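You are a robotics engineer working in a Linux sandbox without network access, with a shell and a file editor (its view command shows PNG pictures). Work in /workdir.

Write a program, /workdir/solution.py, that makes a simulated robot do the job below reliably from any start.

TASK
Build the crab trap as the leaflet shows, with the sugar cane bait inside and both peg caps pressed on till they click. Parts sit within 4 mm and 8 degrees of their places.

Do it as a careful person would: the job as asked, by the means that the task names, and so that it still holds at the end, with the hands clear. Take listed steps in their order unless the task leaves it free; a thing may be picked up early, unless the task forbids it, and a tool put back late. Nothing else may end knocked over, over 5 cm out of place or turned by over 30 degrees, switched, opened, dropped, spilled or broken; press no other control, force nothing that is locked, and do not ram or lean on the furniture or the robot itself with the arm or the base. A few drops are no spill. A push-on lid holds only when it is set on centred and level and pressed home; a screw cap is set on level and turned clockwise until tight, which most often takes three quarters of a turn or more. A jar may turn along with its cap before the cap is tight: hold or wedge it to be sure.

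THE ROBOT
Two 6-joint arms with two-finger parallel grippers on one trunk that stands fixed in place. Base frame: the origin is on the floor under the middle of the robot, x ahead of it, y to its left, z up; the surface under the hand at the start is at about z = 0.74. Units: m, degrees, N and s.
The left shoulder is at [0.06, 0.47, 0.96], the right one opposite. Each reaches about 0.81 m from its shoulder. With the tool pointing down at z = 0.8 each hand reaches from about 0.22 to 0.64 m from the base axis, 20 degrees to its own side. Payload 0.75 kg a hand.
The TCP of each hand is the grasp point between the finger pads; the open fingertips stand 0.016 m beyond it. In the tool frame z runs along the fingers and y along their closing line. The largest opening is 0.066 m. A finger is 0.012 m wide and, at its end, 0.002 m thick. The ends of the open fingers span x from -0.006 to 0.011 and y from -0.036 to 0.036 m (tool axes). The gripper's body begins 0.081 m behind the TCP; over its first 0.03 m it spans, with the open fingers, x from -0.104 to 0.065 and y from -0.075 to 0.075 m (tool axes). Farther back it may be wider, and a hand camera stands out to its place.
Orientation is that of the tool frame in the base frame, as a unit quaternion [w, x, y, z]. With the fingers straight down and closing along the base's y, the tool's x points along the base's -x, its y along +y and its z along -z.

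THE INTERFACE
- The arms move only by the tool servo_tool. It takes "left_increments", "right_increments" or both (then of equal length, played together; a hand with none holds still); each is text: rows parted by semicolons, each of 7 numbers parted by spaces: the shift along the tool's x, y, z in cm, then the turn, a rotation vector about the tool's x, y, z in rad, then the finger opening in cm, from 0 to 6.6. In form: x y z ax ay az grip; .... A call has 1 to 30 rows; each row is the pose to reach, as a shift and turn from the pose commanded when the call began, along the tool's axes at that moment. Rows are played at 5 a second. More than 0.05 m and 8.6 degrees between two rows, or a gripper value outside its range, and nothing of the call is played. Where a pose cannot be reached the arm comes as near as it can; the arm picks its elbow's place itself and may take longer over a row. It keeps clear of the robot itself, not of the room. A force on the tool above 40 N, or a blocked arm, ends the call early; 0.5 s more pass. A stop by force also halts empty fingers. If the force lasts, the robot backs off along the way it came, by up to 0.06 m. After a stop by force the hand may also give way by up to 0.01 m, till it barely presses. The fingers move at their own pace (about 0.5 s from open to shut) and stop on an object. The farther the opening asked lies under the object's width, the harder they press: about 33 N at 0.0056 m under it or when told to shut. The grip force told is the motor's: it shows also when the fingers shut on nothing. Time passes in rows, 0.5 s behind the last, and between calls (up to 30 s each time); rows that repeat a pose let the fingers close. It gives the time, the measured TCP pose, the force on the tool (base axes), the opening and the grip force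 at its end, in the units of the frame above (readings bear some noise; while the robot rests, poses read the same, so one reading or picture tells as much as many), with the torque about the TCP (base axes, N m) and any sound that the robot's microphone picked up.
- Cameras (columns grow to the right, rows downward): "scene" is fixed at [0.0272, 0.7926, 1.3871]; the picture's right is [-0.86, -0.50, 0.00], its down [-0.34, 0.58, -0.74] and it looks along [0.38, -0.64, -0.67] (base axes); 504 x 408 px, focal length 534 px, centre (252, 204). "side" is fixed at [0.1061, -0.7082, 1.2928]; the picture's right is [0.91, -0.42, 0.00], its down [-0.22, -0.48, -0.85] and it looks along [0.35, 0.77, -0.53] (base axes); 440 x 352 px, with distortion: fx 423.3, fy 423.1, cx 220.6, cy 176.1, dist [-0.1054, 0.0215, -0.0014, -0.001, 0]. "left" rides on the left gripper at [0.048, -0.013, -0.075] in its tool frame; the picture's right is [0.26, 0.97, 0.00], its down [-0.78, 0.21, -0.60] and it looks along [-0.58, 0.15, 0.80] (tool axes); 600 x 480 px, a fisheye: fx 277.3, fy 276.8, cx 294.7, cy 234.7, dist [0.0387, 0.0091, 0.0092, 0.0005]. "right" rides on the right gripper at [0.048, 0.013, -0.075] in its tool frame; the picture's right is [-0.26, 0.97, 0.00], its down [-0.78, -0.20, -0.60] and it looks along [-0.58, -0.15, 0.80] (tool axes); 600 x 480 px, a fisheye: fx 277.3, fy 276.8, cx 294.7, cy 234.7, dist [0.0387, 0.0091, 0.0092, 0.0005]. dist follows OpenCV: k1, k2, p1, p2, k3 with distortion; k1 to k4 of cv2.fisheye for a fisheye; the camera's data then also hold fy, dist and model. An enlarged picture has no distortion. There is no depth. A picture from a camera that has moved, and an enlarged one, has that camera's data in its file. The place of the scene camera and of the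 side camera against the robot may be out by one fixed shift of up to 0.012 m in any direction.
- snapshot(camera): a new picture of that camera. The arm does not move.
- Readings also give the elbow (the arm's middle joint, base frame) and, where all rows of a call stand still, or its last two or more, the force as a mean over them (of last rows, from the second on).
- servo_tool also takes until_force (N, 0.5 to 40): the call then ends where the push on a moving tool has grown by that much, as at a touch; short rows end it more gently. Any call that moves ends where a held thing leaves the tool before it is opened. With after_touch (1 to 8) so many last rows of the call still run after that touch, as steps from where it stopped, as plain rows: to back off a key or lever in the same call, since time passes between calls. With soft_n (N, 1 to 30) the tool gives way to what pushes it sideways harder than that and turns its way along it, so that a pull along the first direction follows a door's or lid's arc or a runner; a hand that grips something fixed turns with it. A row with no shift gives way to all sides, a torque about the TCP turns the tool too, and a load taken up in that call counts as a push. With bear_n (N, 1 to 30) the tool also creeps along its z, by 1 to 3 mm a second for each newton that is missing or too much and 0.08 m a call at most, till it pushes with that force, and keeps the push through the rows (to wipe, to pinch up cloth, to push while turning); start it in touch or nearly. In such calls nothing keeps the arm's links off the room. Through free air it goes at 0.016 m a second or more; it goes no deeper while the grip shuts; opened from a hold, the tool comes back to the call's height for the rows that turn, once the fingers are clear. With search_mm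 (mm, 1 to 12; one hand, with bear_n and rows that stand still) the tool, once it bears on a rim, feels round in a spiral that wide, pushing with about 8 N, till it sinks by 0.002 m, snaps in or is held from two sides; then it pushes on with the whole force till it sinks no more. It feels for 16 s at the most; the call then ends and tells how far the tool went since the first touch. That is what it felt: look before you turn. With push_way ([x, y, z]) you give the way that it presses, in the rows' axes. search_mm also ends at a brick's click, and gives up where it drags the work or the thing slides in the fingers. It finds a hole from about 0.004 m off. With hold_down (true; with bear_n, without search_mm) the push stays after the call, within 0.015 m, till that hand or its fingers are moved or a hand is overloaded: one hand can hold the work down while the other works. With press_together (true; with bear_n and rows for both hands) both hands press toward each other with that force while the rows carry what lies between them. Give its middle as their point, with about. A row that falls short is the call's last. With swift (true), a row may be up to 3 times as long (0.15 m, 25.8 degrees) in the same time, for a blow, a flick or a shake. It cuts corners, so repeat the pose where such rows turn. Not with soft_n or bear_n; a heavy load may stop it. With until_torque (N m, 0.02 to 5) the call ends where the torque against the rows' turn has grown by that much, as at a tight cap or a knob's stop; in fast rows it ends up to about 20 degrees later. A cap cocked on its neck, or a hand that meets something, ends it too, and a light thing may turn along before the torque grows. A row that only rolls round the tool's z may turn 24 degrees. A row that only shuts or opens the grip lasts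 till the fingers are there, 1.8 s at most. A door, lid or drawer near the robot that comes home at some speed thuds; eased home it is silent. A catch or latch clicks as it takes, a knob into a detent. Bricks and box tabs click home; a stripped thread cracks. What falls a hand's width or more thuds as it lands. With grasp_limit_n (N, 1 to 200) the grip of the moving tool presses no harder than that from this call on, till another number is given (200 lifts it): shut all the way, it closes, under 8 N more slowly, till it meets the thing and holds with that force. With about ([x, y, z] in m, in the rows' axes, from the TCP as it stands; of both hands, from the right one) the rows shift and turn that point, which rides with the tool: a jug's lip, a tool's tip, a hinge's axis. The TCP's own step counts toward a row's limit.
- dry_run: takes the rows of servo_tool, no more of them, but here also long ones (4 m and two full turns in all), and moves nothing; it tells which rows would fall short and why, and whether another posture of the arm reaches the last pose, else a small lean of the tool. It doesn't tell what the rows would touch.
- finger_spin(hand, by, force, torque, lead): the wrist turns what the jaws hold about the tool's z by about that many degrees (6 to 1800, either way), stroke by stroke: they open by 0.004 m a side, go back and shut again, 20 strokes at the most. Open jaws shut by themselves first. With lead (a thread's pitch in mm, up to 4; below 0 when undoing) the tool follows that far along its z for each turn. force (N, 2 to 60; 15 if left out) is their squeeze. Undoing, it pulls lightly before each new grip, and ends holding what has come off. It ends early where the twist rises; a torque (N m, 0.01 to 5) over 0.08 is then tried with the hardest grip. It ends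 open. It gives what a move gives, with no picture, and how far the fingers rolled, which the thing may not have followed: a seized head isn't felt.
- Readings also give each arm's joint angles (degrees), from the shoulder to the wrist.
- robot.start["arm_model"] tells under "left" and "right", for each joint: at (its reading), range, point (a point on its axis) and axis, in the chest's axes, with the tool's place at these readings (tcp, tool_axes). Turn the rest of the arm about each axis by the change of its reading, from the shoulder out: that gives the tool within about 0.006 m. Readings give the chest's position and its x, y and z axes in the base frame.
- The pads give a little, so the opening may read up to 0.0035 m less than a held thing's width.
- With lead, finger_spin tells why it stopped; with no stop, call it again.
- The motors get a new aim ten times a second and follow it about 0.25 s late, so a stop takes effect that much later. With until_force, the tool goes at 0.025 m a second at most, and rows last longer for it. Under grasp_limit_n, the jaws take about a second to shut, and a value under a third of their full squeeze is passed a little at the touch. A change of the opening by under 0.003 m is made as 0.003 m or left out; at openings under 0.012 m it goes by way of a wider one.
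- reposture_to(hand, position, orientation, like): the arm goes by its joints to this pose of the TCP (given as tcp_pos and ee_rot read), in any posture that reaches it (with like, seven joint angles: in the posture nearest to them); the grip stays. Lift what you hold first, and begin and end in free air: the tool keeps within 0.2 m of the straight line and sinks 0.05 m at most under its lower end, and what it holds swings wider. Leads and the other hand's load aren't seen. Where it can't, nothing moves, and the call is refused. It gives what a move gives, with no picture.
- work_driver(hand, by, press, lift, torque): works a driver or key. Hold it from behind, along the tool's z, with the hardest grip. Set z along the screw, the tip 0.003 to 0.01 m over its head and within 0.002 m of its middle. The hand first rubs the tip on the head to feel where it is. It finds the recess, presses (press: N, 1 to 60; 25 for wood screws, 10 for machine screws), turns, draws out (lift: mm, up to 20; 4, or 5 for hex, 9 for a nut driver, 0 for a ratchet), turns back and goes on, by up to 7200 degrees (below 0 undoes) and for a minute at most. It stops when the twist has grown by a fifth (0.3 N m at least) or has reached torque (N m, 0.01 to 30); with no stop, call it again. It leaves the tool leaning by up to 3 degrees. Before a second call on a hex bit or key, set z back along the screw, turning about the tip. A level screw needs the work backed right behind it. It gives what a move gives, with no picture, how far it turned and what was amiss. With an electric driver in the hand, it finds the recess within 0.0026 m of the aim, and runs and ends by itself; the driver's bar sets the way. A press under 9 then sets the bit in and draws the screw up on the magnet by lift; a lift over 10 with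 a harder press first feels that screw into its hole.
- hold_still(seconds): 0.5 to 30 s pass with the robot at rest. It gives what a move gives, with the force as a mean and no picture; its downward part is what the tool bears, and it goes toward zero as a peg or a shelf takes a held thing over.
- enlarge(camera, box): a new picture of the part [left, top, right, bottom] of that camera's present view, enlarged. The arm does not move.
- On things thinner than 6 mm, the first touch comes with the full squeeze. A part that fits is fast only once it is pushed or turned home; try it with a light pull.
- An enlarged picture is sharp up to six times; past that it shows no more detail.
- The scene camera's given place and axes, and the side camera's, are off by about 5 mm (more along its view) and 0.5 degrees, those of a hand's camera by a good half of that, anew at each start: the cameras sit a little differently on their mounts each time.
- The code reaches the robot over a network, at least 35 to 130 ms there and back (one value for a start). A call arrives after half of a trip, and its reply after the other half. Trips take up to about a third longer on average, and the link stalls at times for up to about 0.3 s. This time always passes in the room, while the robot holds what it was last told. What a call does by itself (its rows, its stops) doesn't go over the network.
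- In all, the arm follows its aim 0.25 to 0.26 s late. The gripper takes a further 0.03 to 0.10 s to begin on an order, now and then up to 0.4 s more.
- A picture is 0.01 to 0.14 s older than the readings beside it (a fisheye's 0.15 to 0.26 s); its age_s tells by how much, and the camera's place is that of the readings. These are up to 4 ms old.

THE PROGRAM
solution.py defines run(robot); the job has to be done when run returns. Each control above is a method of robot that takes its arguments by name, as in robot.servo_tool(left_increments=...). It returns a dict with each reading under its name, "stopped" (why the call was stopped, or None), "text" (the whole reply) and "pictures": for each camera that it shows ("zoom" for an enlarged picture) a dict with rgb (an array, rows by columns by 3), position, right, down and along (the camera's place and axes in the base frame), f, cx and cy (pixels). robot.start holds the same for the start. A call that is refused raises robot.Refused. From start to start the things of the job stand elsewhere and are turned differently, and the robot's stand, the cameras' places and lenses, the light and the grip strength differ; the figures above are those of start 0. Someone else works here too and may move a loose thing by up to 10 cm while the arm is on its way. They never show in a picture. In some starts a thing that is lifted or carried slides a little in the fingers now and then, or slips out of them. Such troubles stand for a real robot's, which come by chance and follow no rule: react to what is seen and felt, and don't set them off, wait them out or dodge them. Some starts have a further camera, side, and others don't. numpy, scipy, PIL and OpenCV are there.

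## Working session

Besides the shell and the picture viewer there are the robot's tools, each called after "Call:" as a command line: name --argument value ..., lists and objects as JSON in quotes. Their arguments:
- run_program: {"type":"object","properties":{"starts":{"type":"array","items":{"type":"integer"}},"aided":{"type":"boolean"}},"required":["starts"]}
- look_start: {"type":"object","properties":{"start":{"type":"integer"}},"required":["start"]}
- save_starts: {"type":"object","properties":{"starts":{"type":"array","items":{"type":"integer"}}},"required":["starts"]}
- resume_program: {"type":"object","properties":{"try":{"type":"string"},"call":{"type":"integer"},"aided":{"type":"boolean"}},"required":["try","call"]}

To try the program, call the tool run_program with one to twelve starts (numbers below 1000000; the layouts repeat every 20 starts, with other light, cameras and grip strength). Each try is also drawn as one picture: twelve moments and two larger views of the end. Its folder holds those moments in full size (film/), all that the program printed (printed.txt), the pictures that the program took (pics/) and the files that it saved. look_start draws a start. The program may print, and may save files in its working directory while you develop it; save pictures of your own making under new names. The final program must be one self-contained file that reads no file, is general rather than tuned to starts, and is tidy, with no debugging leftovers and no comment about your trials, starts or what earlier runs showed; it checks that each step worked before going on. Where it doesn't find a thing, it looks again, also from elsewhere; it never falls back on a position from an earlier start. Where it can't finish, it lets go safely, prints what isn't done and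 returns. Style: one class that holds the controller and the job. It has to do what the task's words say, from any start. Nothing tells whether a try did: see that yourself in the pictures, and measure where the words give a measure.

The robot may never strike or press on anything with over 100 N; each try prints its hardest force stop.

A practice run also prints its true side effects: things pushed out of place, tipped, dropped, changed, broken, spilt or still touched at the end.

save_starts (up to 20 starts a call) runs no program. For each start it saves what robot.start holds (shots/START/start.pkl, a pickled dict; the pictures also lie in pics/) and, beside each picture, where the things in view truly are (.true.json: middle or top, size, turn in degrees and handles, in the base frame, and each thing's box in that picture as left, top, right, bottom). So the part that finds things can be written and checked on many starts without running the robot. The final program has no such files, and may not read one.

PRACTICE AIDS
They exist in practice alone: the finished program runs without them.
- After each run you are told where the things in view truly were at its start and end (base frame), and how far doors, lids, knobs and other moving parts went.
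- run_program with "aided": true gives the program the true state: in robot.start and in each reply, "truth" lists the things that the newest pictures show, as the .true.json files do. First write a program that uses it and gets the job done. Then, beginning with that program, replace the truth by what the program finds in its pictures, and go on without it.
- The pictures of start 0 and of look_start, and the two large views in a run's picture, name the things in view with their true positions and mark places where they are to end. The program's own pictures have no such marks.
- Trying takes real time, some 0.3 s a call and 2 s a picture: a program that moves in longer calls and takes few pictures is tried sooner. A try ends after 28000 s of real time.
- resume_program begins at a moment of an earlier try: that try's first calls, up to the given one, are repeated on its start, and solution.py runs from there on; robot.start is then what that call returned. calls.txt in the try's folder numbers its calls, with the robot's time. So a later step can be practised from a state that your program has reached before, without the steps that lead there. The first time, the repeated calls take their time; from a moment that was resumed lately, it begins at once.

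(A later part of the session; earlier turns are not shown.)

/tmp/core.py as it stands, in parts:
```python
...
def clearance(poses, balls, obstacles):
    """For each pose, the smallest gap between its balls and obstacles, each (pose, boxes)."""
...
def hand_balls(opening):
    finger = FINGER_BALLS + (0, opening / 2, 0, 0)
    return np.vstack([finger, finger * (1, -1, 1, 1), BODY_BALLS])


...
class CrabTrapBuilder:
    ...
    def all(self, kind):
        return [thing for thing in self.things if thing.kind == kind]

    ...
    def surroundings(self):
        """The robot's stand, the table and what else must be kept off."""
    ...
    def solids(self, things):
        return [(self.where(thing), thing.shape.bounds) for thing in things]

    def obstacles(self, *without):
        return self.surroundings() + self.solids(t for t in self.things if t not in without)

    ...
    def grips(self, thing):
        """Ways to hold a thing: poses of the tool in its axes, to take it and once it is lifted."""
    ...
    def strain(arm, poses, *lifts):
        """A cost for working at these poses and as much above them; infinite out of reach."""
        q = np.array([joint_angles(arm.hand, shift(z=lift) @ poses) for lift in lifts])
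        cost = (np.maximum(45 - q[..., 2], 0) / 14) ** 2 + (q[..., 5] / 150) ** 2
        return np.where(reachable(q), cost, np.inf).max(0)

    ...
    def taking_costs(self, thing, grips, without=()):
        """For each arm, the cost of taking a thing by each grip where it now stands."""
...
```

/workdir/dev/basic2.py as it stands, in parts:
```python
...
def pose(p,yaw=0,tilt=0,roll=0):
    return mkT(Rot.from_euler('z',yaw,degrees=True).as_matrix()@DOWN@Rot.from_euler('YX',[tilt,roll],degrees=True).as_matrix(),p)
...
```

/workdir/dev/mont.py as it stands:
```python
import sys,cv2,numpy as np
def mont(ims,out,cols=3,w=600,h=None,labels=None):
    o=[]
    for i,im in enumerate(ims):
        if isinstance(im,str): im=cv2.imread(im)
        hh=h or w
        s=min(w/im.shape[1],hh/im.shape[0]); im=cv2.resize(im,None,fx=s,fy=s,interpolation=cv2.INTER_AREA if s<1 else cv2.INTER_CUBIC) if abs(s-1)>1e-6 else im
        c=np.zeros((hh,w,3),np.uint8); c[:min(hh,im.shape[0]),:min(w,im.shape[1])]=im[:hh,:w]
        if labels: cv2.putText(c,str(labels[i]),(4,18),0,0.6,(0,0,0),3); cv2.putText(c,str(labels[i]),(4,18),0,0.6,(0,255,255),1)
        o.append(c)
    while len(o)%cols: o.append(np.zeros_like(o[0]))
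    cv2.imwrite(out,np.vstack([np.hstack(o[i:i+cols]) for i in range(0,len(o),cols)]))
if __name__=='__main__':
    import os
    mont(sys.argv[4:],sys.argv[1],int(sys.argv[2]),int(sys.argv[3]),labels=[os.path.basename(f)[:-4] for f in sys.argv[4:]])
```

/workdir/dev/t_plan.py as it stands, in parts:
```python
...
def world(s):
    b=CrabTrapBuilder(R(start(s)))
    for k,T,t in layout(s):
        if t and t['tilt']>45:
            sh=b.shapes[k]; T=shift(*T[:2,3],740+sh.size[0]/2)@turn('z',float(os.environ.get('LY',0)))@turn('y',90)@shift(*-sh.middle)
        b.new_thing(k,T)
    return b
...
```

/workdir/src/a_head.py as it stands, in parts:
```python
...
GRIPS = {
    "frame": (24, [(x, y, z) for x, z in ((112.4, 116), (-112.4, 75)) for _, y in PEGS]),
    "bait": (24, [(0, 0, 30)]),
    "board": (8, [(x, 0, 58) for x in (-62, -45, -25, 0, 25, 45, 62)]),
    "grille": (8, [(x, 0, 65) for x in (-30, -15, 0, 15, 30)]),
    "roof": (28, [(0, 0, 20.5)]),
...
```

```bash
cd /workdir; cat src/f_plan.py src/g_frame.py
```

```text
    # ---- Planning ----

    def grips(self, thing):
        """Ways to hold a thing: poses of the tool in its axes, to take it and once it is lifted."""
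        places = GRIPS[thing.kind][1]
        spins = {"frame": range(0, 360, 90)}.get(thing.kind, (0, 180))
        tilts, leans = range(-45, 46, 5), (0,)
        if thing.kind in ROUND:
            spins, tilts = range(0, 360, 15), range(-45, 46, 15)
        if thing.kind in ("grille", "door"):
            leans = range(-24, 25, 8)
        table = np.array([(*place, spin, tilt, lean) for place, spin, tilt, lean
                          in itertools.product(places, spins, tilts, leans)], float)
        base = turn("z", table[:, 3]) @ DOWN
        base[:, :3, 3] = table[:, :3]
        finger = turn("y", table[:, 4]) @ shift(*-PAD)
        cost = ((table[:, 4] + 5) / 18) ** 2 + (table[:, 5] / 5) ** 2
        if thing.kind == "board":
            to_camera = -table[:, 0] * np.cos(np.radians(table[:, 3]))
            cost += ((to_camera + table[:, 4] - 58) / 35) ** 2
        elif thing.kind != "frame":
            cost += (table[:, 0] / 20) ** 2 + (table[:, 2].max() - table[:, 2]) / 30
        return SimpleNamespace(taking=base @ turn("x", table[:, 5]) @ finger, holding=base @ finger,
                               tilt=table[:, 4], cost=cost)

    @staticmethod
    def strain(arm, poses, *lifts):
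        """A cost for working at these poses and as much above them; infinite out of reach."""
        q = np.array([joint_angles(arm.hand, shift(z=lift) @ poses) for lift in lifts])
        cost = (np.maximum(45 - q[..., 2], 0) / 14) ** 2 + (q[..., 5] / 150) ** 2
        return np.where(reachable(q), cost, np.inf).max(0)

    @staticmethod
    def crowding(gaps, least=1.0):
        """A cost for working with so little room."""
        return np.where(gaps > least, 3 * np.exp(-np.maximum(gaps, 0) / 6), np.inf)

    def taking_costs(self, thing, grips, without=()):
        """For each arm, the cost of taking a thing by each grip where it now stands."""
        pose, width = self.where(thing), GRIPS[thing.kind][0]
        tools = pose @ grips.taking
        strains = np.array([self.strain(arm, tools, 0, 28) for arm in self.arms])
        some = np.isfinite(strains).any(0)
        balls, obstacles = hand_balls(width + 18), self.obstacles(thing, *without)
        gaps = np.minimum.reduce([
            clearance(tools[some], balls, obstacles),
            clearance(shift(z=25) @ tools[some], balls, obstacles),
            clearance(tools[some], balls, self.solids([thing])) + 3])
        strains[:, some] += self.crowding(gaps) + grips.cost[some]
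        return strains

    def ways(self, thing, seats, built, without=(), relay=True):
        """Every way to take a loose part and to hold it at one of the seats, the cheapest first.

        With relay, a part that lies or is hard to take may first be stood somewhere better.
        """
        kind, grips, found = thing.kind, self.grips(thing), []
        direct = self.taking_costs(thing, grips, without)
        relay = relay and kind in SMALL + ("lever",) and thing.relays < 3
        relayed = grips.cost + (8 + direct.min() / 4 if relay else np.inf)
        if relay and thing.pose[2, 2] < 0.5:
            direct[:] = np.inf
        for arm, costs in zip(self.arms, np.minimum(direct, relayed)):
            order = np.argsort(costs)[:np.isfinite(costs).sum()]
            spins = (0,) if kind in ("roof", "lever") else (0, 180)
            if kind in ROUND:
                order = order[np.unique(grips.tilt[order], return_index=True)[1]]
                spins = range(0, 360, 15)
            for index, seat, spin in itertools.product(order[:120], seats, spins):
                found.append(SimpleNamespace(
                    arm=arm, thing=thing, grip=grips.taking[index], hold=grips.holding[index],
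                    seat=seat @ turn("z", spin), cost=costs[index],
                    relay=costs[index] == relayed[index]))
        if found:
            tools = np.array([way.seat @ way.hold for way in found])
            room = self.crowding(clearance(tools, hand_balls(GRIPS[kind][0] + 8), built))
            for way, tool, extra in zip(found, tools, room):
                way.tool = tool
                way.cost += extra + 0.7 * (kind == "board" and tool[0, 0] < 0)
        return sorted((way for way in found if np.isfinite(way.cost)), key=lambda way: way.cost)

    def fitting_costs(self, ways, lead, frames):
        """The whole cost of each way with the frame at each of these poses."""
        costs = np.full((len(frames), len(ways)), np.inf)
        for arm in self.arms:
            own = [i for i, way in enumerate(ways) if way.arm is arm]
            if own:
                tools = frames[:, None] @ np.array([ways[i].tool for i in own])
                costs[:, own] = self.strain(arm, tools, 0, lead) + [ways[i].cost for i in own]
        return costs

    def loose(self, kind):
        return [thing for thing in self.all(kind) if not thing.fitted]

    def free_seats(self, kind):
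        taken = [thing.seat[:3, 3] for thing in self.all(kind) if thing.fitted]
        return [seat for seat in SEATS[kind]
                if all(length(seat[:3, 3] - place) > 5 for place in taken)]

    def built(self):
        """The trap as obstacles in the frame's axes."""
        frame, *parts = self.trap()
        return [(shift(), frame.shape.bounds)] + [(part.pose, part.shape.bounds) for part in parts]

    def best_way(self, kind):
        """The best way to fit a part with the frame where it is, or None."""
        frame, lead, best = self.all("frame")[0], GATES[kind][0].rim + 12, []
        for thing in self.loose(kind):
            ways = self.ways(thing, self.free_seats(kind), self.built())
            costs = self.fitting_costs(ways, lead, frame.pose[None])[0]
            some = np.flatnonzero(np.isfinite(costs))
            if len(some):
                tools = frame.pose @ np.array([ways[i].tool for i in some])
                balls = hand_balls(GRIPS[kind][0] + 8)
                obstacles = self.obstacles(thing, *self.trap())
                costs[some] += self.crowding(np.minimum.reduce(
                    [clearance(shift(z=lift) @ tools, balls, obstacles)
                     for lift in (0, lead / 2, lead + 10)]), 4.0)
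                best.append(ways[costs.argmin()])
                vars(best[-1]).update(cost=costs.min(), base=frame, gates=GATES[kind])
        return min((way for way in best if np.isfinite(way.cost)),
                   key=lambda way: way.cost, default=None)

    def way_aside(self, thing, route=None, wanted=None):
        """The best way to stand a part on a free spot off the frame's route, or None.

        The spot suits the wanted way of fitting the part, where there is one.
        """
        tray, shape = self.all("tray")[0].pose, thing.shape
        x, y, spin = np.mgrid[BENCH[0]:BENCH[1]:15, BENCH[2] + OVERHANG + 35:BENCH[3]:15,
                              0:360:30].reshape(3, -1)
        spots = turn("z", spin)
        spots[:, :3, 3] = apply(level(tray, TABLE), np.c_[x, y, 0 * x])
        gaps = self.bench_gaps(other for other in self.things if other is not thing)
        foot = np.linspace((-1, 0, 0), (1, 0, 0), 9) * (shape.size[0] - shape.size[1]) / 2
        room = self.on_map(gaps, apply(spots, foot)).min(1) - shape.size[1] / 2
        if route is not None:
            room = np.minimum(room, self.frame_gap(route, spots[:, :3, 3]).min(0) - 25)
        spots, room = spots[room > 12], room[room > 12]
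        costs = 6 * np.exp(-room / 20) + length(spots[:, :2, 3] - thing.pose[:2, 3]) / 150
        obstacles = self.obstacles(thing)
        if wanted:
            tools = spots @ wanted.grip
            costs += self.strain(wanted.arm, tools, 0, 45) + self.crowding(
                clearance(tools, hand_balls(GRIPS[thing.kind][0] + 18), obstacles), 5.0)
        grips = self.grips(thing)
        taking = self.taking_costs(thing, grips)
        costs += np.min([self.strain(arm, spots @ grips.holding[own.argmin()], 0) / 2 + own.min()
                         if thing.kind not in ROUND else
                         np.minimum(self.strain(arm, spots @ shift(z=30) @ DOWN, 0), 99) + own.min()
                         for arm, own in zip(self.arms, taking)], axis=0).clip(0, 50)
        order = np.argsort(costs)[:min(40, np.isfinite(costs).sum())]
        ways = self.ways(thing, spots[order], obstacles, relay=False)
        if not ways:
            return None
        totals = self.fitting_costs(ways, 30, shift()[None])[0]
        places = np.array([way.seat[:2, 3] for way in ways])
        totals += costs[order][length(places[:, None] - spots[order, :2, 3]).argmin(1)]
        best = ways[totals.argmin()]
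        vars(best).update(base=None, gates=[OPEN_GATE])
        return best if np.isfinite(totals.min()) else None

    # ---- Sliding the frame within reach ----

    def bench_gaps(self, things):
        """A map of how far each place is from these things and from the bench's limits."""
        free = (self.heights(things) == 0).astype(np.uint8)
        return cv2.distanceTransform(free, cv2.DIST_L2, 5) * MAP_CELL

    def outlook(self, steps, frames):
        """For each step, what it would cost with the frame at each of these poses."""
        built, used, filled, costs = self.built(), self.trap(), [], []
        for kind in steps:
            seat = next(seat for seat in self.free_seats(kind)
                        if not any(seat is other for other in filled))
            ways = sorted((way for thing in self.loose(kind) if thing not in used
                           for way in self.ways(thing, [seat], built, used)),
                          key=lambda way: way.cost)
            if ways:
                used.append(ways[0].thing)
                ways = [way for arm in self.arms
                        for way in self.varied(way for way in ways if way.arm is arm)]
                table = self.fitting_costs(ways, GATES[kind][0].rim + 28, frames)
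                tools = frames @ np.array([way.tool for way in ways])[table.argmin(1)]
                room = clearance(tools, BODY_BALLS, self.surroundings())
                costs.append(table.min(1) + np.minimum(self.crowding(room, 10.0), 8))
            else:
                costs.append(np.zeros(len(frames)))
            filled.append(seat)
            built.append((seat, self.shapes[kind].bounds))
        return np.array(costs)

    @staticmethod
    def varied(ways):
        """The cheapest of each group of ways that bring the wrist to about the same place."""
        groups = {}
        for way in ways:
            wrist = np.round(apply(way.tool, (0, 0, -WRIST_TO_TCP)) / 25)
            groups.setdefault((*wrist, round(heading(way.tool) / 60)), way)
        return list(groups.values())[:90]

    @staticmethod
    def frame_gap(poses, points):
        """How far points are from the frame's foot at each of these poses."""
        return length(np.maximum(abs(apply(inverse(poses), points)[..., :2]) - (125, 60), 0))

    def in_the_way(self, poses, thing, margin):
        """Whether the frame at each of these poses comes that near to a small part."""
        middle = apply(thing.pose, thing.shape.middle)
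        radius = abs(thing.pose[:2, :3] * thing.shape.size).max() / 2
        return self.frame_gap(poses, middle) < radius + margin

    def frame_moves(self):
        """A grid of poses round the frame's, the room at each, and the best routes there."""
        frame = self.all("frame")[0]
        steps = np.arange(-18, 19) * 12.0
        x, y, spin = np.meshgrid(steps, steps, np.arange(45) * 8.0, indexing="ij")
        poses = turn("z", heading(frame.pose) + spin.ravel())
        poses[:, :3, 3] = frame.pose[:3, 3] + np.c_[x.ravel(), y.ravel(), np.zeros(x.size)]
        index, start = np.arange(x.size).reshape(x.shape), np.ravel_multi_index((18, 18, 0), x.shape)
        loose = [thing for thing in self.things if thing is not frame and not thing.fitted]
        gaps = self.bench_gaps(thing for thing in loose if thing.kind not in SMALL)
        rim = np.unique(box_edges((-125, 125, -60, 60, 0, 0), 12.0)[0], axis=0)
        room = np.concatenate([self.on_map(gaps, apply(some, rim)).min(1)
                               for some in np.array_split(poses, 30)])
        free = room >= min(9, room[start])
        toll = 1 + 6 * np.exp(-room / 12) + 10 * sum(
            self.in_the_way(poses, thing, 20) for thing in loose if thing.kind in SMALL)
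        links = []
        for step in itertools.product((-1, 0, 1), repeat=3):
            first, second = index.ravel(), np.roll(index, step, (0, 1, 2)).ravel()
            usable = free[first] & free[second]
            usable &= length(poses[first, :3, 3] - poses[second, :3, 3]) < 20
            links.append(np.c_[first, second, (toll[first] + toll[second]) / 2 * length(step)][usable])
        first, second, weight = np.vstack(links).T
        graph = csr_matrix((weight, (first.astype(int), second.astype(int))), (x.size,) * 2)
        effort, before = dijkstra(graph, indices=start, return_predecessors=True)
        goals = np.isfinite(effort) & (room > 14) & (np.indices(x.shape).sum(0).ravel() % 3 == 0)
        return poses, np.union1d(np.flatnonzero(goals), [start]), effort, before

    def frame_route(self, steps):
        """The route to the place for the frame that best suits the steps that are left."""
        frame = self.all("frame")[0]
        poses, goals, effort, before = self.frame_moves()
        costs = self.outlook(steps, poses[goals])
        total = np.minimum(costs[0], 60) + np.minimum(costs[1:], 22).sum(0)
        total += 0.12 * effort[goals] + 3 * (effort[goals] > 0)
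        for goal in goals[np.argsort(total)[:40]]:
            route = [goal]
            while before[route[0]] >= 0:
                route.insert(0, before[route[0]])
            frame.pose = poses[goal]
            way = self.best_way(steps[0])
            frame.pose = poses[route[0]]
            if way and (len(route) == 1 or self.best_drag(poses[route])):
                return poses[route]
        raise Trouble("there is no place for the frame within reach")

    def best_drag(self, route):
        """The arm and grip that take the frame farthest along a route, and how many poses far."""
        frame = self.all("frame")[0]
        grips, obstacles, best = self.grips(frame), self.obstacles(*self.trap()), (np.inf, None)
        for arm, costs in zip(self.arms, self.taking_costs(frame, grips)):
            for index in np.argsort(costs)[:min(60, np.isfinite(costs).sum())]:
                tools = route @ grips.taking[index]
                along = self.strain(arm, tools, 0, 28)
                along += self.crowding(clearance(tools, hand_balls(42), obstacles), 8.0)
                spin = joint_angles(arm.hand, tools)[:, 5]
                usable = np.isfinite(along) & (abs(np.diff(spin, prepend=spin[0])) < 90)
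                count = np.argmin(np.r_[usable, False])
                if count > 1:
                    cost = (costs[index] + 0.3 * along[:count].max() + 8 * (count < len(route))
                            - 2 * count + 5 * self.leverage(route[:count], grips.taking[index]))
                    if cost < best[0]:
                        best = (cost, (arm, grips.taking[index], count))
        return best[1]

    @staticmethod
    def leverage(route, grip):
        """How hard the bench's friction twists a grip along a route, as an arm in 100 mm."""
        steps = inverse(route[:-1]) @ route[1:]
        x, y, spin = steps[:, 0, 3], steps[:, 1, 3], 75 * steps[:, 1, 0]
        twist = (75 * spin - grip[0, 3] * y + grip[1, 3] * x) / (length(np.c_[x, y, spin]) + 1e-9)
        return abs(twist).mean() / 100

    def drag(self, arm, grip, route):
        """Takes the frame by a post and slides it along a route, with a look at every stretch.

        It lets go early where the post twists in the fingers, and gives the poses that are left.
        """
        frame = self.all("frame")[0]
        self.close_on(arm, frame, grip)
        first = hold = inverse(frame.pose) @ self.where(arm.tool)
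        try:
            while len(route) > 1:
                stretch, route = np.r_[frame.pose[None], route[1:3]], route[2:] if len(route) > 2 else route[1:]
                self.follow(arm, self.paced(arm, self.angles(arm, stretch @ hold), 7.0), rest=1)
                self.attach(frame, None, level(self.where(arm.tool) @ inverse(hold), TABLE),
                            (2, 2, 0.05, 0.02, 0.02, 4), self.where(arm.tool)[:3, 3])
                seen = self.look(arm, frame)[0]
                hold = inverse(frame.pose) @ self.where(arm.tool)
                hold[2, 3] = first[2, 3]
                self.note("dragged", arm, route[0], hold, first)
                if seen is False or self.astray(frame.pose, route[0]) > 28:
                    break
                if abs(heading(hold @ inverse(first))) > 9:
                    break
        finally:
            self.let_go(arm, frame)
            self.doubt(frame, (2, 2, 0, 0, 0, 2))
            self.withdraw(arm, 50)
        self.confirm(arm, frame)
        return len(route)

    @staticmethod
    def astray(pose, goal):
        """How far the frame's farthest corner is from where it should be."""
        foot = corners((-125, 125, -60, 60, 0, 0))
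        return length(apply(pose, foot) - apply(goal, foot)).max()

    def slide_frame(self, steps):
        """Slides the frame to where the next step, and as many as may be, can be done."""
        frame, route = self.all("frame")[0], None
        for _ in range(12):
            if route is None or len(route) == 1 or self.astray(frame.pose, route[0]) > 20:
                route = self.frame_route(steps)
                self.note("route", len(route), route[-1][:2, 3], heading(route[-1]))
                if len(route) == 1:
                    return
            route[0] = frame.pose
            for thing in self.things:
                small = thing.kind in SMALL and not thing.fitted
                if small and self.in_the_way(route[1:], thing, 12).any():
                    self.set_aside(thing, route=route)
            choice = self.best_drag(route)
            if choice is None:
                route = None
                continue
            arm, grip, count = choice
            route = route[count - self.drag(arm, grip, route[:count]):]
            if len(route) == 1 and self.astray(frame.pose, route[0]) < 14 and self.best_way(steps[0]):
                return
        raise Trouble("the frame does not come within reach")
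```

```bash
cd /workdir; cat src/h_hand.py src/y_run.py; cat dev/harness.py dev/mk.sh
```

```text
    # ---- Handling ----

    def confirm(self, arm, thing, afresh=False):
        """Looks, and makes sure that a thing stands about as it was thought to."""
        before = thing.pose
        if not self.study(self.view(arm), [thing], [thing] * afresh)[0]:
            raise Trouble(f"the {thing.kind} is not where it was", thing)
        change = difference(thing.pose, before)
        if length(change[:3]) > 22 or length(change[3:]) > 0.3:
            raise Trouble(f"the {thing.kind} stands otherwise than it seemed")

    def close_on(self, arm, thing, grip):
        """Brings the open fingers round a thing and shuts them on it."""
        width, pose = GRIPS[thing.kind][0], self.where(thing) @ grip
        self.make_way(arm)
        self.travel(arm, shift(z=self.headroom(arm, pose, 55)) @ pose, width + 26)
        self.doubt(thing, (2, 2, 0, 0, 0, 1))
        self.confirm(arm, thing, afresh=thing.kind not in PLATES)
        self.glide(arm, self.where(thing) @ grip, 10, width + 18)
        self.confirm(arm, thing)
        self.settle(arm, self.where(thing) @ grip)
        self.grip(arm, 0, 3)
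        if not self.holds(arm, thing):
            raise Trouble(f"the fingers did not shut on the {thing.kind}", thing)

    @staticmethod
    def holds(arm, thing):
        return abs(arm.width - GRIPS[thing.kind][0]) < 3.5

    def headroom(self, arm, pose, wanted):
        """How far, up to the wanted height, the tool can rise straight from a pose."""
        lifts = np.linspace(wanted, min(wanted, 10), 10)
        q = joint_angles(arm.hand, np.array([shift(z=lift) @ pose for lift in lifts]))
        return lifts[np.argmax(np.r_[q[:-1, 2] > 22, True])]

    def withdraw(self, arm, height):
        """Lifts the tool straight up."""
        pose = self.where(arm.tool)
        self.glide(arm, shift(z=self.headroom(arm, pose, height)) @ pose, 10, rest=2)

    def take(self, way):
        """Picks a part up. The pads centre it and square it up; the rest stays as it was seen."""
        arm, thing = way.arm, way.thing
        self.close_on(arm, thing, way.grip)
        found = inverse(way.grip) @ inverse(self.where(thing)) @ self.where(arm.tool)
        twist = difference(inverse(shift(*-PAD) @ found @ shift(*PAD)), shift())
        self.note("took", twist)
        pose = twisted(shift(*PAD), twist * (1, 0, 1, 0, 1, 0)) @ shift(*-PAD) @ inverse(way.hold)
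        arm.held, thing.home = thing, thing.pose
        self.attach(thing, arm.tool, pose, (0.7, 0.15, 0.7, 0.4, 0.5, 0.3), PAD)
        self.withdraw(arm, 36)

    def let_go(self, arm, thing):
        """Takes the load off the tool and opens the fingers."""
        arm.slide = np.zeros(6)
        self.follow(arm, [arm.q + arm.offsets])
        self.grip(arm, GRIPS[thing.kind][0] + 12, 2)
        arm.held = None

    # ---- Fitting ----

    def target(self, way, gate):
        """The axes of a way's base, shifted by as much as the gate's host is off its own seat."""
        point, pose = way.seat[:3, 3] + (gate.x, 0, gate.rim), self.where(way.base)
        for host in self.all(gate.host):
            pose = pose @ shift(*apply(host.pose @ inverse(host.seat), point) - point)
        return pose

    def offset(self, way, gate):
        """How far the part's point that meets a gate is from its seat, in the base's axes."""
        point = way.seat[:3, 3] + (gate.x, 0, 0)
        placed = inverse(self.target(way, gate)) @ self.where(way.thing)
        return apply(placed @ inverse(way.seat), point) - point

    def aim(self, way, gate, height):
        """The tool's pose that holds the part on its way in, at this height above its seat."""
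        detour = DETOURS.get(way.thing.kind) if way.base in self.all("frame") else None
        aside = np.interp(height, *detour) if detour else 0.0
        return self.target(way, gate) @ shift(aside, 0, height) @ way.seat @ inverse(way.thing.pose)

    def swayed(self, way, gate, height, sway):
        """That pose with the part swung aside at the gate, by the wrist alone."""
        tool = self.aim(way, gate, height)
        base = self.target(way, gate) @ shift(*way.seat[:3, 3] + (0, 0, height))
        wrist = apply(tool, (0, 0, -WRIST_TO_TCP))
        lever, sway = apply(base, (gate.x, 0, 0)) - wrist, base[:3, :2] @ sway
        axis = unit(apply(base, (gate.pivot, 0, 0)) - wrist if gate.pivot else np.cross(lever, sway))
        angle = sway @ sway / (np.cross(axis, lever) @ sway + 1e-9)
        return twisted(shift(*wrist), np.r_[0, 0, 0, axis * angle]) @ shift(*-wrist) @ tool

    def rub(self, way, gate):
        """Lowers the part through a gate, lightly and from side to side, until the hand sinks."""
        height = min(self.offset(way, gate)[2], gate.rim + 3)
        for sway in gate.sways:
            now = self.offset(way, gate)[2]
            if now < gate.rim - 5:
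                return
            height = max(height - 1.3, now - 3.5)
            self.follow(way.arm, [self.angles(way.arm, self.swayed(way, gate, height, sway))])
            self.note("rub", way, gate, height - gate.rim, sway)

    def watch(self, way, touched):
        """Looks at the held part and at what it goes into, which a touch may have shifted."""
        arm, thing, share = way.arm, way.thing, 1.0 if touched else 0.2
        hosts = [host for gate in way.gates for host in self.all(gate.host)]
        frames = [frame for frame in self.all("frame") if frame is way.base]
        if arm.width < GRIPS[thing.kind][0] - 4:
            raise Trouble(f"the {thing.kind} slipped out of the fingers")
        self.doubt(thing, share * np.array((0.3, 0.05, 0.3, 0.1, 2, 0.1)), pivot=PAD)
        for frame in frames:
            self.doubt(frame, share * np.array((1, 1, 0, 0, 0, 0.5)))
        for host in hosts:
            self.doubt(host, share * np.full(6, 0.3))
        held, *others = self.look(arm, thing, *frames, *hosts)
        if held is False:
            self.doubt(thing, (8, 0.3, 8, 1, 15, 1), pivot=PAD)
            held, *others = self.look(arm, thing, *frames, *hosts)
        self.note("off", way)
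        if frames and others[0] is False and way.tries < 2:
            raise Trouble("the frame is not where it was", way.base)

    def passed(self, way, gate):
        x, y, z = self.offset(way, gate)
        return gate is OPEN_GATE or z < gate.rim - 3 and abs(x) < 5 and abs(y) < 3

    def lower(self, way, gate, height, pace):
        """Lowers the part along its way in."""
        heights = np.linspace(self.offset(way, gate)[2], height, 12)[1:]
        poses = np.array([self.where(way.arm.tool)] + [self.aim(way, gate, h) for h in heights])
        self.follow(way.arm, self.paced(way.arm, self.angles(way.arm, poses), pace))

    def thread(self, way):
        """Leads the held part through its gates, with a look before and after each."""
        arm, gates, touched = way.arm, way.gates, False
        above = self.aim(way, gates[0], gates[0].rim)
        self.travel(arm, shift(z=self.headroom(arm, above, 22)) @ above)
        for _ in range(14):
            self.watch(way, touched)
            gate = next((gate for gate in gates if not self.passed(way, gate)), None)
            if gate is None:
                return
            gap = self.offset(way, gate)[2] - gate.rim
            touched = 2 < gap < 14 and length(self.offset(way, gate)[:2]) < 12 and not touched
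            if touched:
                self.lower(way, gate, gate.rim + 4, 2)
                self.settle(arm, self.aim(way, gate, gate.rim + 4), 0.8, tries=3)
                self.rub(way, gate)
                continue
            if gap < 6:
                self.withdraw(arm, 7 - gap)
            if length(self.offset(way, gate)[:2]) > 15:
                self.travel(arm, self.aim(way, gate, gate.rim + 12))
            else:
                self.lower(way, gate, gate.rim + 9, 4)
        raise Trouble(f"the {way.thing.kind} does not go in")

    def sink(self, way):
        """Lowers a threaded part until it is seated or goes no farther."""
        gate, before = way.gates[-1], np.inf
        while 0.8 < (now := self.offset(way, gate)[2]) < before - 1:
            self.lower(way, gate, now - 30 if now > 36 else -1.5, 5)
            before = now

    def press(self, way):
        """Presses a cap ever harder, toward the inside of the frame's foot, until it clicks."""
        arm = way.arm
        q, point = arm.q + arm.offsets, self.where(way.thing)[:3, 3]
        push = unit(apply(way.base.pose, way.seat[:3, 3] * (0.9, 0.8, 0)) - point)
        bend = np.degrees(push @ jacobian(arm.hand, q, point)[:3] / 1000 / JOINT_STIFFNESS)
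        arm.slide = np.clip(10 * bend, -1, 1)
        for force in range(6, 43, 6):
            reply = self.send(arm, [self.commanded(arm, q + force * bend)] * 2)
            self.note("press", way, force, force * bend, arm.q + arm.offsets - q)
            if self.clicked() or reply["stopped"]:
                break
        self.send(arm, [self.commanded(arm, q)] * 2)

    def clicked(self):
        return any("snap" in sound or "click" in sound for sound in self.sounds)

    def seat(self, way):
        """Brings the held part home, and makes sure that it is there."""
        thing, gate = way.thing, way.gates[-1]
        snaps = thing.kind == "cap" and gate is not OPEN_GATE
        self.thread(way)
        self.sounds.clear()
        for attempt in range(3):
            if attempt:
                self.rub(way, SimpleNamespace(**{**vars(gate), "rim": self.offset(way, gate)[2] - 1}))
            self.sink(way)
            if snaps:
                self.press(way)
            self.watch(way, True)
            x, y, z = self.offset(way, gate)
            if self.clicked() if snaps else z < 3.5:
                return
        raise Trouble(f"the {thing.kind} does not go home")

    def release(self, way):
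        """Lets a seated part go and lifts the hand clear."""
        arm, thing = way.arm, way.thing
        pose = level(self.where(thing), (self.where(way.base) @ way.seat)[2, 3])
        self.let_go(arm, thing)
        if way.base in self.all("frame"):
            thing.fitted, thing.seat = True, way.seat
            self.attach(thing, way.base, way.seat, (0.7, 0.7, 0.3, 0.3, 0.3, 0.5))
            self.doubt(way.base, (1, 1, 0, 0, 0, 0.5))
        else:
            self.attach(thing, None, pose, (3, 3, 0.05, 0.02, 0.02, 3))
        self.withdraw(arm, 60)

    def carry(self, way):
        """Takes a part and seats it, lifting it out for a new try where that fails."""
        arm, thing = way.arm, way.thing
        self.take(way)
        for way.tries in range(3):
            try:
                self.seat(way)
                return self.release(way)
            except Trouble as trouble:
                self.note("trouble", trouble)
                if way.tries == 2 or arm.held is None or arm.width < GRIPS[thing.kind][0] - 4:
                    raise
                self.withdraw(arm, max(10, way.gates[0].rim + 15 - self.offset(way, way.gates[0])[2]))
                if way.base:
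                    self.seek(way.base, [arm])

    def set_aside(self, thing, **aims):
        """Stands a part upright on a free spot of the bench."""
        way = self.way_aside(thing, **aims)
        thing.relays += 1
        if way is None:
            raise Trouble(f"there is no free spot for the {thing.kind}")
        self.note("aside", thing.kind, way.arm.hand, way.seat[:2, 3], way.cost)
        self.carry(way)
        self.confirm(way.arm, thing, afresh=True)

    def put_back(self, arm):
        """Returns the part in a hand to where it was taken from."""
        thing = arm.held
        gate = HOME_GATES.get(thing.kind, OPEN_GATE)
        base = None if gate is OPEN_GATE else self.all("rack" if thing.kind in PLATES else "tray")[0]
        way = SimpleNamespace(arm=arm, thing=thing, base=base, gates=[gate], tries=0,
                              seat=inverse(self.where(base)) @ thing.home)
        self.withdraw(arm, 130)
        self.seat(way)
        self.release(way)

    # ---- The job ----

    def prepare(self, steps):
        """Gives a way to fit the next part, once the frame and the part stand right for it."""
        way = self.best_way(steps[0])
        if way is None or way.cost > 20 or len(steps) == len(STEPS) - 1 and not self.slid:
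            self.slid = True
            self.slide_frame(steps)
            way = self.best_way(steps[0])
        while way and way.relay:
            self.set_aside(way.thing, wanted=way)
            way = self.best_way(steps[0])
        if way is None:
            raise Trouble(f"the {steps[0]} is out of reach")
        return way

    def fit_part(self, way):
        """Fits a part, and checks that it has stayed in its seat."""
        thing, frame = way.thing, way.base
        self.note("way", way)
        self.carry(way)
        seen = self.look(way.arm, frame, thing)
        self.note("placed", way, seen)
        if seen[1] is False and not self.in_place(thing):
            thing.fitted = False
            self.attach(thing, None, self.where(thing), (5, 5, 5, 5, 5, 5))
            raise Trouble(f"the {thing.kind} has not stayed in its seat", thing)

    def in_place(self, part):
        """Whether a fitted part shows in its seat, or at least not amiss, from some side."""
        results = []
        for tilt, spin in ((10, 0), (30, 45), (30, -45)):
            view = self.lookout(self.arms, apply(self.where(part), part.shape.middle), 260, tilt, spin)
            results += self.study(view, [part.parent, part])[1:] if view else []
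            if True in results:
                return True
        return False not in results

    def recover(self, trouble):
        """Frees the hands after a trouble, and finds again what was lost by it."""
        lost = trouble.lost
        for arm in self.arms:
            thing = arm.held
            if thing and arm.width > GRIPS[thing.kind][0] - 4:
                self.put_back(arm)
                continue
            if thing:
                arm.held, lost = None, thing
                self.attach(thing, None, level(self.where(thing), TABLE), (9, 9, 0.05, 0.02, 0.02, 9))
            if self.where(arm.tool)[2, 3] < TABLE + 200:
                self.grip(arm, max(arm.opening, arm.width + 12), 2)
                self.withdraw(arm, 70)
        if lost:
            self.seek(lost, self.arms)

    def do_step(self, steps):
        """Does the first of these steps, trying anew after each trouble."""
        for attempt in range(7):
            try:
                return self.fit_part(self.prepare(steps))
            except Trouble as trouble:
                self.note("trouble", trouble)
                self.recover(trouble)
                if attempt == 6:
                    raise

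    def build(self):
        """Does the whole job, or as much of it as can be done."""
        steps = list(STEPS)
        try:
            for arm in self.arms:
                self.calibrate_mount(self.view(arm, self.robot.start["pictures"][arm.hand]))
            self.survey()
            while steps:
                self.do_step(steps)
                steps.pop(0)
            print("The crab trap is built.")
        except (Trouble, self.robot.Refused) as trouble:
            print(f"Stopped, because {trouble}. Not fitted: {', '.join(steps)}.")
        self.make_way(None)

def run(robot):
    CrabTrapBuilder(robot).build()


# ======== development harness ========
import pickle, time, traceback
np.set_printoptions(suppress=True, linewidth=200, precision=2)
KIND={'trap frame':'frame','trap roof':'roof','lever rest':'rest','trap lever':'lever','trigger stick':'stick','drop door':'door','wire grille':'grille','side board':'board','peg cap':'cap','sugar cane bait':'bait'}
DEG=np.array([1,1,1,57.3,57.3,57.3])
def tpose(t):
    k=KIND[t['name']]; return shift(t['centre'][0]*1000,t['centre'][1]*1000,t['foot_top_z'][0]*1000)@turn('z',t['yaw']+(90 if k in('door','grille') else 0))
def V(a,n=1): return '['+' '.join('%g'%(round(float(x),n)+0.) for x in np.ravel(a))+']'
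class Spy:
    def __init__(s,r): s.r=r; s.start=r.start; s.n=0; s.Refused=r.Refused; s.log=[]; s.truth=r.start.get('truth')
    def __getattr__(s,name):
        def call(**kw):
            s.n+=1; out=getattr(s.r,name)(**kw)
            s.log.append((name,kw,{k:({c:{a:b for a,b in p.items() if a!='rgb'} for c,p in v.items()} if k=='pictures' else v) for k,v in out.items()}))
            if 'truth' in out and name=='snapshot': s.truth=out['truth']
            if out.get('heard') or out.get('stopped'): print('[%d] !'%s.n,name,out.get('heard') or '',out.get('stopped') or '',flush=True)
            return out
        return call
class Dev(CrabTrapBuilder):
    out=[]; verbose=False; dumps=[]
    def say(s,*a): print('[%d]'%s.robot.n,*a,flush=True)
    def true_of(s,t):
        c=apply(s.where(t),t.shape.middle); L=[u for u in s.robot.truth or [] if KIND.get(u['name'])==t.kind]
        if L: u=min(L,key=lambda u:length(np.array(u['centre'])*1000-c)); return np.array(u['centre'])*1000-c,u
    def note(s,tag,*a):
        if tag in('fit','wider'):
            v,g,f=a; t=g[0]; name=('trap' if len(g)>1 else t.kind)
            if f and tag=='wider': s.out.append('(w %d %.2f/%.0f)'%(f.count,f.edges,f.surprise))
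            elif f and (t.kind in('frame','fingers') or t is v.arm.held or not s.convincing(f) or f.edges<.68 and t in s.sought): s.out.append('%s %d %.2f/%.1f/%.0f%s'%(name,f.count,f.edges,f.colour,f.surprise,'' if s.convincing(f) else '!!'))
            if f: s.fits.append((s.robot.n,tag,name,t is v.arm.held,f.count,f.edges,f.colour,f.surprise))
        elif tag=='look':
            v=a[0]; extra=''
            if v.arm.held:
                t=v.arm.held; extra='| slid '+V(difference(shift(*-PAD)@t.pose@inverse(s.hold0)@shift(*PAD),shift())[[0,2,4]]*(1,1,57.3))
                e=s.true_of(t); fe=s.true_of(s.all('frame')[0])
                if e and fe: extra+=' err '+V(s.all('frame')[0].pose[:3,:3].T@(e[0]-fe[0]))
            s.say('LOOK',v.arm.hand[0],' '.join(s.out),extra); s.out.clear()
            im=cv2.resize(np.clip(v.image*1.2,0,255).astype(np.uint8)[:450,:,::-1],None,fx=1.5,fy=1.5,interpolation=cv2.INTER_CUBIC)
            for t in s.things:
                for u in project(v,apply(inverse(s.where(v.arm.camera)),s.outline(v,[t],s.where(t))[0])): cv2.circle(im,tuple((((u+.5)*1.5-.5)*16).astype(int)),10,(0,255,0) if t is v.arm.held else (255,255,0),-1,cv2.LINE_AA,4)
            cv2.imwrite('look_%04d.jpg'%s.robot.n,im)
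            s.dumps.append(dict(n=s.robot.n,hand=v.arm.hand,cam=s.where(v.arm.camera),tool=s.where(v.arm.tool),width=v.arm.width,things=[(t.kind,s.where(t),t is v.arm.held) for t in s.things],truth=s.robot.truth))
        elif tag=='send': pass
        elif tag=='travel':
            if a[2]<-3: s.say('  travel',a[0].hand,'try',a[1],'margin %.1f'%a[2],V(a[3]))
        elif tag=='rub':
            w,g,h,sw=a; s.say('  rub %.1f'%h,V(sw),'at',V(s.offset(w,g)-(0,0,g.rim)),'F',V(s.reply[w.arm.hand+'_force'],0))
        elif tag=='off':
            w=a[0]; s.say('  off',V(difference(inverse(s.all('frame')[0].pose)@s.where(w.thing),w.seat)*DEG))
        elif tag=='placed':
            w=a[0]; e=s.true_of(w.thing); fe=s.true_of(s.all('frame')[0])
            s.say('PLACED',w.thing.kind,a[1],V(difference(w.thing.pose,w.seat)*DEG),'err '+V(e[0]-fe[0]) if e and fe else '','%.0fs'%s.reply['time'])
        elif tag=='press':
            w,f,b,dq=a; s.say('  press',f,'bend',V(b),'moved',V(dq),'F',V(s.reply[w.arm.hand+'_force'],0),V(s.offset(w,GATES['cap'][0])))
        elif tag=='took': s.say('took',V(a[0]*DEG))
        else: s.say(tag.upper(),*[V(x) if isinstance(x,np.ndarray) else '%.2f'%x if isinstance(x,float) else x for x in a])
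    fits=[]; sought=()
    def study(s,v,sought=()):
        s.sought=sought; return super().study(v,sought)
    def attach(s,t,parent,pose,*a):
        if parent is not None and any(parent is m.tool for m in s.arms): s.hold0=pose.copy()
        super().attach(t,parent,pose,*a)
    def from_truth(s):
        st=s.robot.start
        for t in st['truth']:
            if t['name'] in KIND: s.doubt(s.new_thing(KIND[t['name']],tpose(t)),(3,3,.05,.02,.02,2))
        p=s.all('stick')[0].pose[:2,3]
        for k,d in(('tray',(0,0)),('rack',(120,-512))): s.doubt(s.new_thing(k,shift(*(p+d),740)@turn('z',-90)),(3,3,.05,.02,.02,1))
        for a in s.arms:
            v=s.view(a,st['pictures'][a.hand]); s.calibrate_mount(v); s.study(v)
def run(robot):
    b=Dev(Spy(robot)); t0=time.process_time()
    try: main(b)
    except Exception: traceback.print_exc(file=__import__('sys').stdout)
    print('CPU %.0f'%(time.process_time()-t0))
    pickle.dump(b.robot.log,open('calls.pkl','wb')); pickle.dump(b.dumps,open('looks.pkl','wb')); pickle.dump(b.fits,open('fits.pkl','wb')); print('\n'*2500)
#!/bin/bash
# mk.sh main.py : solution.py = core + harness + main
cd /workdir; cat src/[a-x]_*.py dev/harness.py "$@" > solution.py; python3 -m py_compile solution.py && wc -l solution.py
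```

```bash
cd /workdir; cat dev/t_plan.py dev/t_plan.sh dev/smoke.py dev/sum.py dev/p.sh dev/m6.py; sed -n 1,60p dev/truth.py
```

```text
from load import *
import os
class R:
    def __init__(s,st): s.start=st
def world(s):
    b=CrabTrapBuilder(R(start(s)))
    for k,T,t in layout(s):
        if t and t['tilt']>45:
            sh=b.shapes[k]; T=shift(*T[:2,3],740+sh.size[0]/2)@turn('z',float(os.environ.get('LY',0)))@turn('y',90)@shift(*-sh.middle)
        b.new_thing(k,T)
    return b
if __name__=='__main__':
  for s in map(int,sys.argv[1:]):
    b=world(s); fr=b.all('frame')[0]; out=[]; t0=time.time()
    def drag(arm,grip,route): out.append('DRAG(%s%d %d,%d,%.0f>%d,%d,%.0f L%.1f)'%(arm.hand[0],len(route),*route[0][:2,3],heading(route[0]),*route[-1][:2,3],heading(route[-1]),b.leverage(route,grip))); fr.pose=route[-1].copy(); return 1
    def carry(w):
        t=w.thing
        if w.base: t.parent=fr; t.pose=t.seat=w.seat; t.fitted=True; out.append('%s%s%.0f'%(t.kind[:2],w.arm.hand[0].upper(),w.cost)+('AB'[int(w.tool[0,0]<0)] if t.kind=='board' else ''))
        else: out.append('ASIDE(%s %s %d,%d>%d,%d)'%(t.kind,w.arm.hand[0],*t.pose[:2,3],*w.seat[:2,3])); t.pose=w.seat
    b.drag=drag; b.carry=carry; b.confirm=lambda *a,**k:None
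    for i,kind in enumerate(STEPS):
        try: carry(b.prepare(STEPS[i:]))
        except Trouble as e: out.append('!!! '+str(e)); break
    print(s,'%.0fs'%(time.time()-t0),' '.join(out),flush=True)
(python3 dev/t_plan.py 0 1 2 3 4 5 6 7 8 9 > /tmp/a.txt 2>&1 & python3 dev/t_plan.py 10 11 12 13 14 15 16 17 18 19 > /tmp/b.txt 2>&1; wait); cat /tmp/a.txt /tmp/b.txt
"""Runs solution.py against an ideal robot with frozen pictures, to catch slips of the pen."""
from load import *
import runpy,os
os.makedirs('/tmp/smoke',exist_ok=True); os.chdir('/tmp/smoke')
G=runpy.run_path('/workdir/solution.py'); s=int(sys.argv[1]) if len(sys.argv)>1 else 0
class Fake:
    class Refused(Exception): pass
    def __init__(f):
        f.start=dict(start(s)); f.start['truth']=[t for k,T,t in layout(s) if t]; f.r={k:v for k,v in f.start.items() if k!='pictures'}; f.T={h:CrabTrapBuilder.read_pose(f.r,h) for h in HANDS}
    def out(f,h):
        T=f.T[h]; a=[m for m in B[0].arms if m.hand==h][0]; q=joint_angles(h,T)
        for _ in range(3): q=q+joint_angles(h,T)-joint_angles(h,B[0].commanded(a,q+a.offsets))
        T=tool_pose(h,q); f.r[h+'_tcp_pos']=T[:3,3]/1000; f.r[h+'_ee_rot']=np.roll(Rotation.from_matrix(T[:3,:3]).as_quat(),1); f.r['stopped']=None; return dict(f.r)
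    def reposture_to(f,hand,position,orientation):
        T=shift(*np.array(position)*1000); T[:3,:3]=Rotation.from_quat(np.roll(orientation,-1)).as_matrix(); f.T[hand]=T; return f.out(hand)
    def servo_tool(f,**kw):
        h='left' if 'left_increments' in kw else 'right'; v=np.array(kw[h+'_increments'].split(';')[-1].split(),float)
        f.T[h]=f.T[h]@twisted(shift(),v[:6]*(10,10,10,1,1,1)); f.r[h+'_width']=v[6]/100 if v[6] else W[0]/1000; r=f.out(h)
        if W[0]==21 and kw[h+'_increments'].count(';')==1 and not v[6]: r['heard']='snap'
        return r
    def snapshot(f,camera): return dict(f.r,pictures=f.start['pictures'])
B=[];W=[0]; D=G['Dev']; init=D.__init__; close=D.close_on; track=D.track
def i2(b,r): B.append(b); init(b,r)
def c2(b,arm,t,*a): W[0]=GRIPS[t.kind][0]; return close(b,arm,t,*a)
def t2(b,v,g,*a):
    if b.robot.n==0: return track(b,v,g,*a)
    if b.robot.n%23==0: b.fit(v,g,b.where(g[0]),b.slack(g[0]))
    return True
D.__init__=i2; D.close_on=c2; D.track=t2
G['run'](Fake())
import sys,re,glob
"""sum.py RUN [START]: one line a part, and what was unusual"""
for d in sorted(glob.glob('/workdir/runs/%s_start%s'%(sys.argv[1],sys.argv[2] if len(sys.argv)>2 else '*'))):
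    print('==',d.split('/')[-1]); L=[l.rstrip() for l in open(d+'/printed.txt') if l.strip()]; line=''; rubs=0; slid=''; tb=False
    def flush():
        global line,rubs
        if line: print(line)
        line=''; rubs=0
    for l in L:
        n=l.split(']')[0][1:]; b=l.split('] ',1)[-1].strip()
        if l.startswith('Traceback'): tb=True
        if tb: flush(); print(l[:160]); continue
        if b.startswith('rub'): rubs+=1; continue
        if rubs: line+=' r%d'%rubs; rubs=0
        if b.startswith('WAY'): flush(); line='%s %s'%(n,' '.join(b.split()[1:4]).replace('left ','l').replace('right ','r')); slid=''
        elif b.startswith('LOOK'):
            m=re.search(r'slid \[(.*?)\]',b)
            if m:
                v=[float(x) for x in m.group(1).split()]; slid=' slid[%s]'%m.group(1) if max(map(abs,v))>3 else ''
            m=re.search(r'(trap|frame) \d+ (0\.[0-5]\d)\S*',b)
            if m and 'trap' in m.group(0): line+=' {%s %s}'%(n,m.group(0))
        elif b.startswith('press'): line+=' p'+b.split()[1]
        elif b.startswith('PLACED'):
            m=re.match(r'PLACED \w+ \[(.*?)\] \[(.*?)\]( err \[.*?\])?',b); v=[abs(float(x)) for x in m.group(2).split()]
            line+=slid+' ok'+('' if m.group(1)=='True, True' else '(%s)'%m.group(1))+(' [%s]'%m.group(2) if max(v)>2 else '')
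            if m.group(3) and max(abs(float(x)) for x in m.group(3)[6:-1].split())>2: line+=m.group(3)
        elif b.startswith('took'):
            if max(abs(float(x)) for x in b[6:-1].split())>2.5: line+=' '+b
        elif b.startswith('off'): pass
        elif b.startswith('! servo_tool snap'): line+=' snap'
        else: flush(); print('  ',l[:170])
    flush()
#!/bin/bash
# p.sh run start [from] [to] [width]
grep -v '^$' /workdir/runs/$1_start$2/printed.txt | sed 's/  */ /g; s/\[ /[/g; s/ \]/]/g' | sed -n "${3:-1},${4:-999}p" | cut -c1-${5:-190}
def main(b):
    b.note=lambda *a:None
    for a in b.arms: b.calibrate_mount(b.view(a,b.robot.start['pictures'][a.hand]))
    for k,x,y in((1,310,-250),(1,380,-120),(1,250,-380),(0,310,50),(0,310,330),(0,380,200),(0,250,480)):
        b.travel(b.arms[k],shift(x,y,1060)@turn('y',-15)@DOWN); b.view(b.arms[k])
import json,glob,sys,numpy as np
sys.path.insert(0,'/workdir/src')
from a_head import *
KIND={'trap frame':'frame','trap roof':'roof','lever rest':'rest','trap lever':'lever','trigger stick':'stick','drop door':'door','wire grille':'grille','side board':'board','peg cap':'cap','sugar cane bait':'bait'}
def tpose(t):
    k=KIND[t['name']]; return shift(t['centre'][0]*1000,t['centre'][1]*1000,t['foot_top_z'][0]*1000)@turn('z',t['yaw']+(90 if k in('door','grille') else 0))
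def layout(s):
    d={}
    for f in glob.glob(f'/workdir/shots/{s%20}/pics/*.true.json'):
        j=json.load(open(f)); j=j if isinstance(j,list) else j['things']
        for t in j: d[(t['name'],tuple(t['centre']))]=t
    L=[(KIND[t['name']],tpose(t),t) for t in d.values() if t['name'] in KIND]
    st=[T for k,T,t in L if k=='stick'][0]
    L+=[('tray',shift(st[0,3],st[1,3],740)@turn('z',-90),None),('rack',shift(st[0,3]+120,st[1,3]-512,740)@turn('z',-90),None)]
    return L
```

View /workdir/shots/1/pics/000_scene.png

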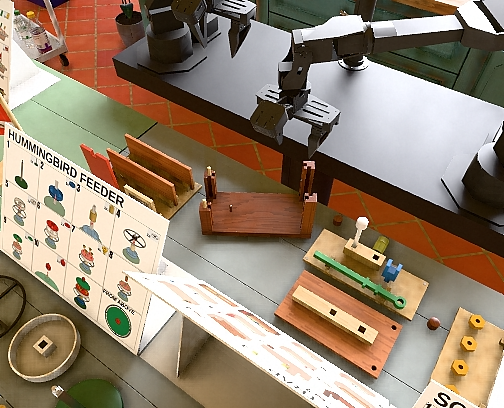

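```bash
cd /workdir; cat dev/load.py; cat > /tmp/d1.py <<'E'
import sys; sys.path.insert(0,'/workdir/dev')
from t_plan import *
for s,kind in ((1,'bait'),(3,'lever'),(8,'cap'),(13,'rest'),(15,'grille')):
    b=world(s)
    for t in b.all(kind):
        g=b.grips(t); tools=t.pose@g.taking
        print(s,kind,t.pose[:3,3].round(),round(t.pose[2,2]),'tray',b.all('tray')[0].pose[:2,3].round())
        for arm in b.arms:
            st=b.strain(arm,tools,0,28); ok=np.isfinite(st)
            print('  ',arm.hand,'reach',ok.sum(),'of',len(ok),end=' ')
            if ok.any():
                balls=hand_balls(GRIPS[kind][0]+18)
                gs=[clearance(tools[ok],balls,[o]) for o in b.obstacles(t)]
                own=clearance(tools[ok],balls,b.solids([t]))+3
                allg=np.minimum(np.min(gs,0),own)
                i=allg.argmax(); print('best gap',allg[i].round(1),'own',own[i].round(1),'which',np.argmin(np.array(gs)[:,i]),len(b.surroundings()), [x.kind for x in b.things if x is not t],end='')
            print()
        print('   costs',b.taking_costs(t,g).min(1))
E
python3 /tmp/d1.py
```

```text
import sys,types,glob
sys.path.insert(0,'/workdir/dev')
import numpy as np, cv2, pickle, json, time
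np.set_printoptions(suppress=True,linewidth=180,precision=2)
src=''.join(open(f).read() for f in sorted(glob.glob('/workdir/src/[a-y]_*.py')))
open('/tmp/core.py','w').write(src); sys.path.insert(0,'/tmp')
from core import *
import core
from truth import layout,tpose,KIND
from mont import mont
def pic(f):
    d=json.load(open(f[:-4]+'.json')); d={k:np.array(v) if isinstance(v,list) else v for k,v in d.items()}; d['rgb']=cv2.imread(f)[...,::-1].copy(); return d
def start(s): return pickle.load(open(f'/workdir/shots/{s}/start.pkl','rb'))
def draw(b,view,z=1):
    im=cv2.resize(np.clip(view.image*1.2,0,255).astype(np.uint8)[...,::-1],None,fx=z,fy=z,interpolation=cv2.INTER_CUBIC)
    for t in b.things:
        P,D=b.outline(view,[t],b.where(t))
        for u in project(view,apply(inverse(b.where(view.arm.camera)),P)): cv2.circle(im,tuple((((u+.5)*z-.5)*16).astype(int)),int(9*z**.5),(255,255,0),-1,cv2.LINE_AA,4)
    return im
1 bait [264. 323. 752.] 0 tray [330. 277.]
   left reach 40 of 168 best gap -12.1 own 6.7 which 18 7 ['frame', 'board', 'board', 'grille', 'roof', 'door', 'rest', 'lever', 'stick', 'cap', 'cap', 'tray', 'rack']
   right reach 0 of 168 
   costs [inf inf]
3 lever [220. 514. 740.] 1 tray [280. 327.]
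   left reach 50 of 76 best gap -3.0 own 11.0 which 0 7 ['frame', 'bait', 'board', 'board', 'grille', 'roof', 'door', 'rest', 'stick', 'cap', 'cap', 'tray', 'rack']
   right reach 0 of 76 
   costs [inf inf]
8 cap [328. 392. 740.] 1 tray [380. 377.]
   left reach 114 of 168 best gap 4.0 own 9.3 which 0 7 ['frame', 'bait', 'board', 'board', 'grille', 'roof', 'door', 'rest', 'lever', 'stick', 'cap', 'tray', 'rack']
   right reach 0 of 168 
   costs [2.25  inf]
8 cap [424. 560. 750.] 0 tray [380. 377.]
   left reach 7 of 168 best gap -3.6 own 8.9 which 0 7 ['frame', 'bait', 'board', 'board', 'grille', 'roof', 'door', 'rest', 'lever', 'stick', 'cap', 'tray', 'rack']
   right reach 0 of 168 
   costs [inf inf]
13 rest [207. 240. 740.] 1 tray [280. 277.]
   left reach 21 of 38 best gap 0.4 own 11.0 which 15 7 ['frame', 'bait', 'board', 'board', 'grille', 'roof', 'door', 'lever', 'stick', 'cap', 'cap', 'tray', 'rack']
   right reach 0 of 38 
   costs [inf inf]
15 grille [612. -77. 748.] 1 tray [430. 377.]
   left reach 0 of 1330 
   right reach 122 of 1330 best gap 8.3 own 8.3 which 10 7 ['frame', 'bait', 'board', 'board', 'roof', 'door', 'rest', 'lever', 'stick', 'cap', 'cap', 'tray', 'rack']
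   costs [  inf 16.92]
```

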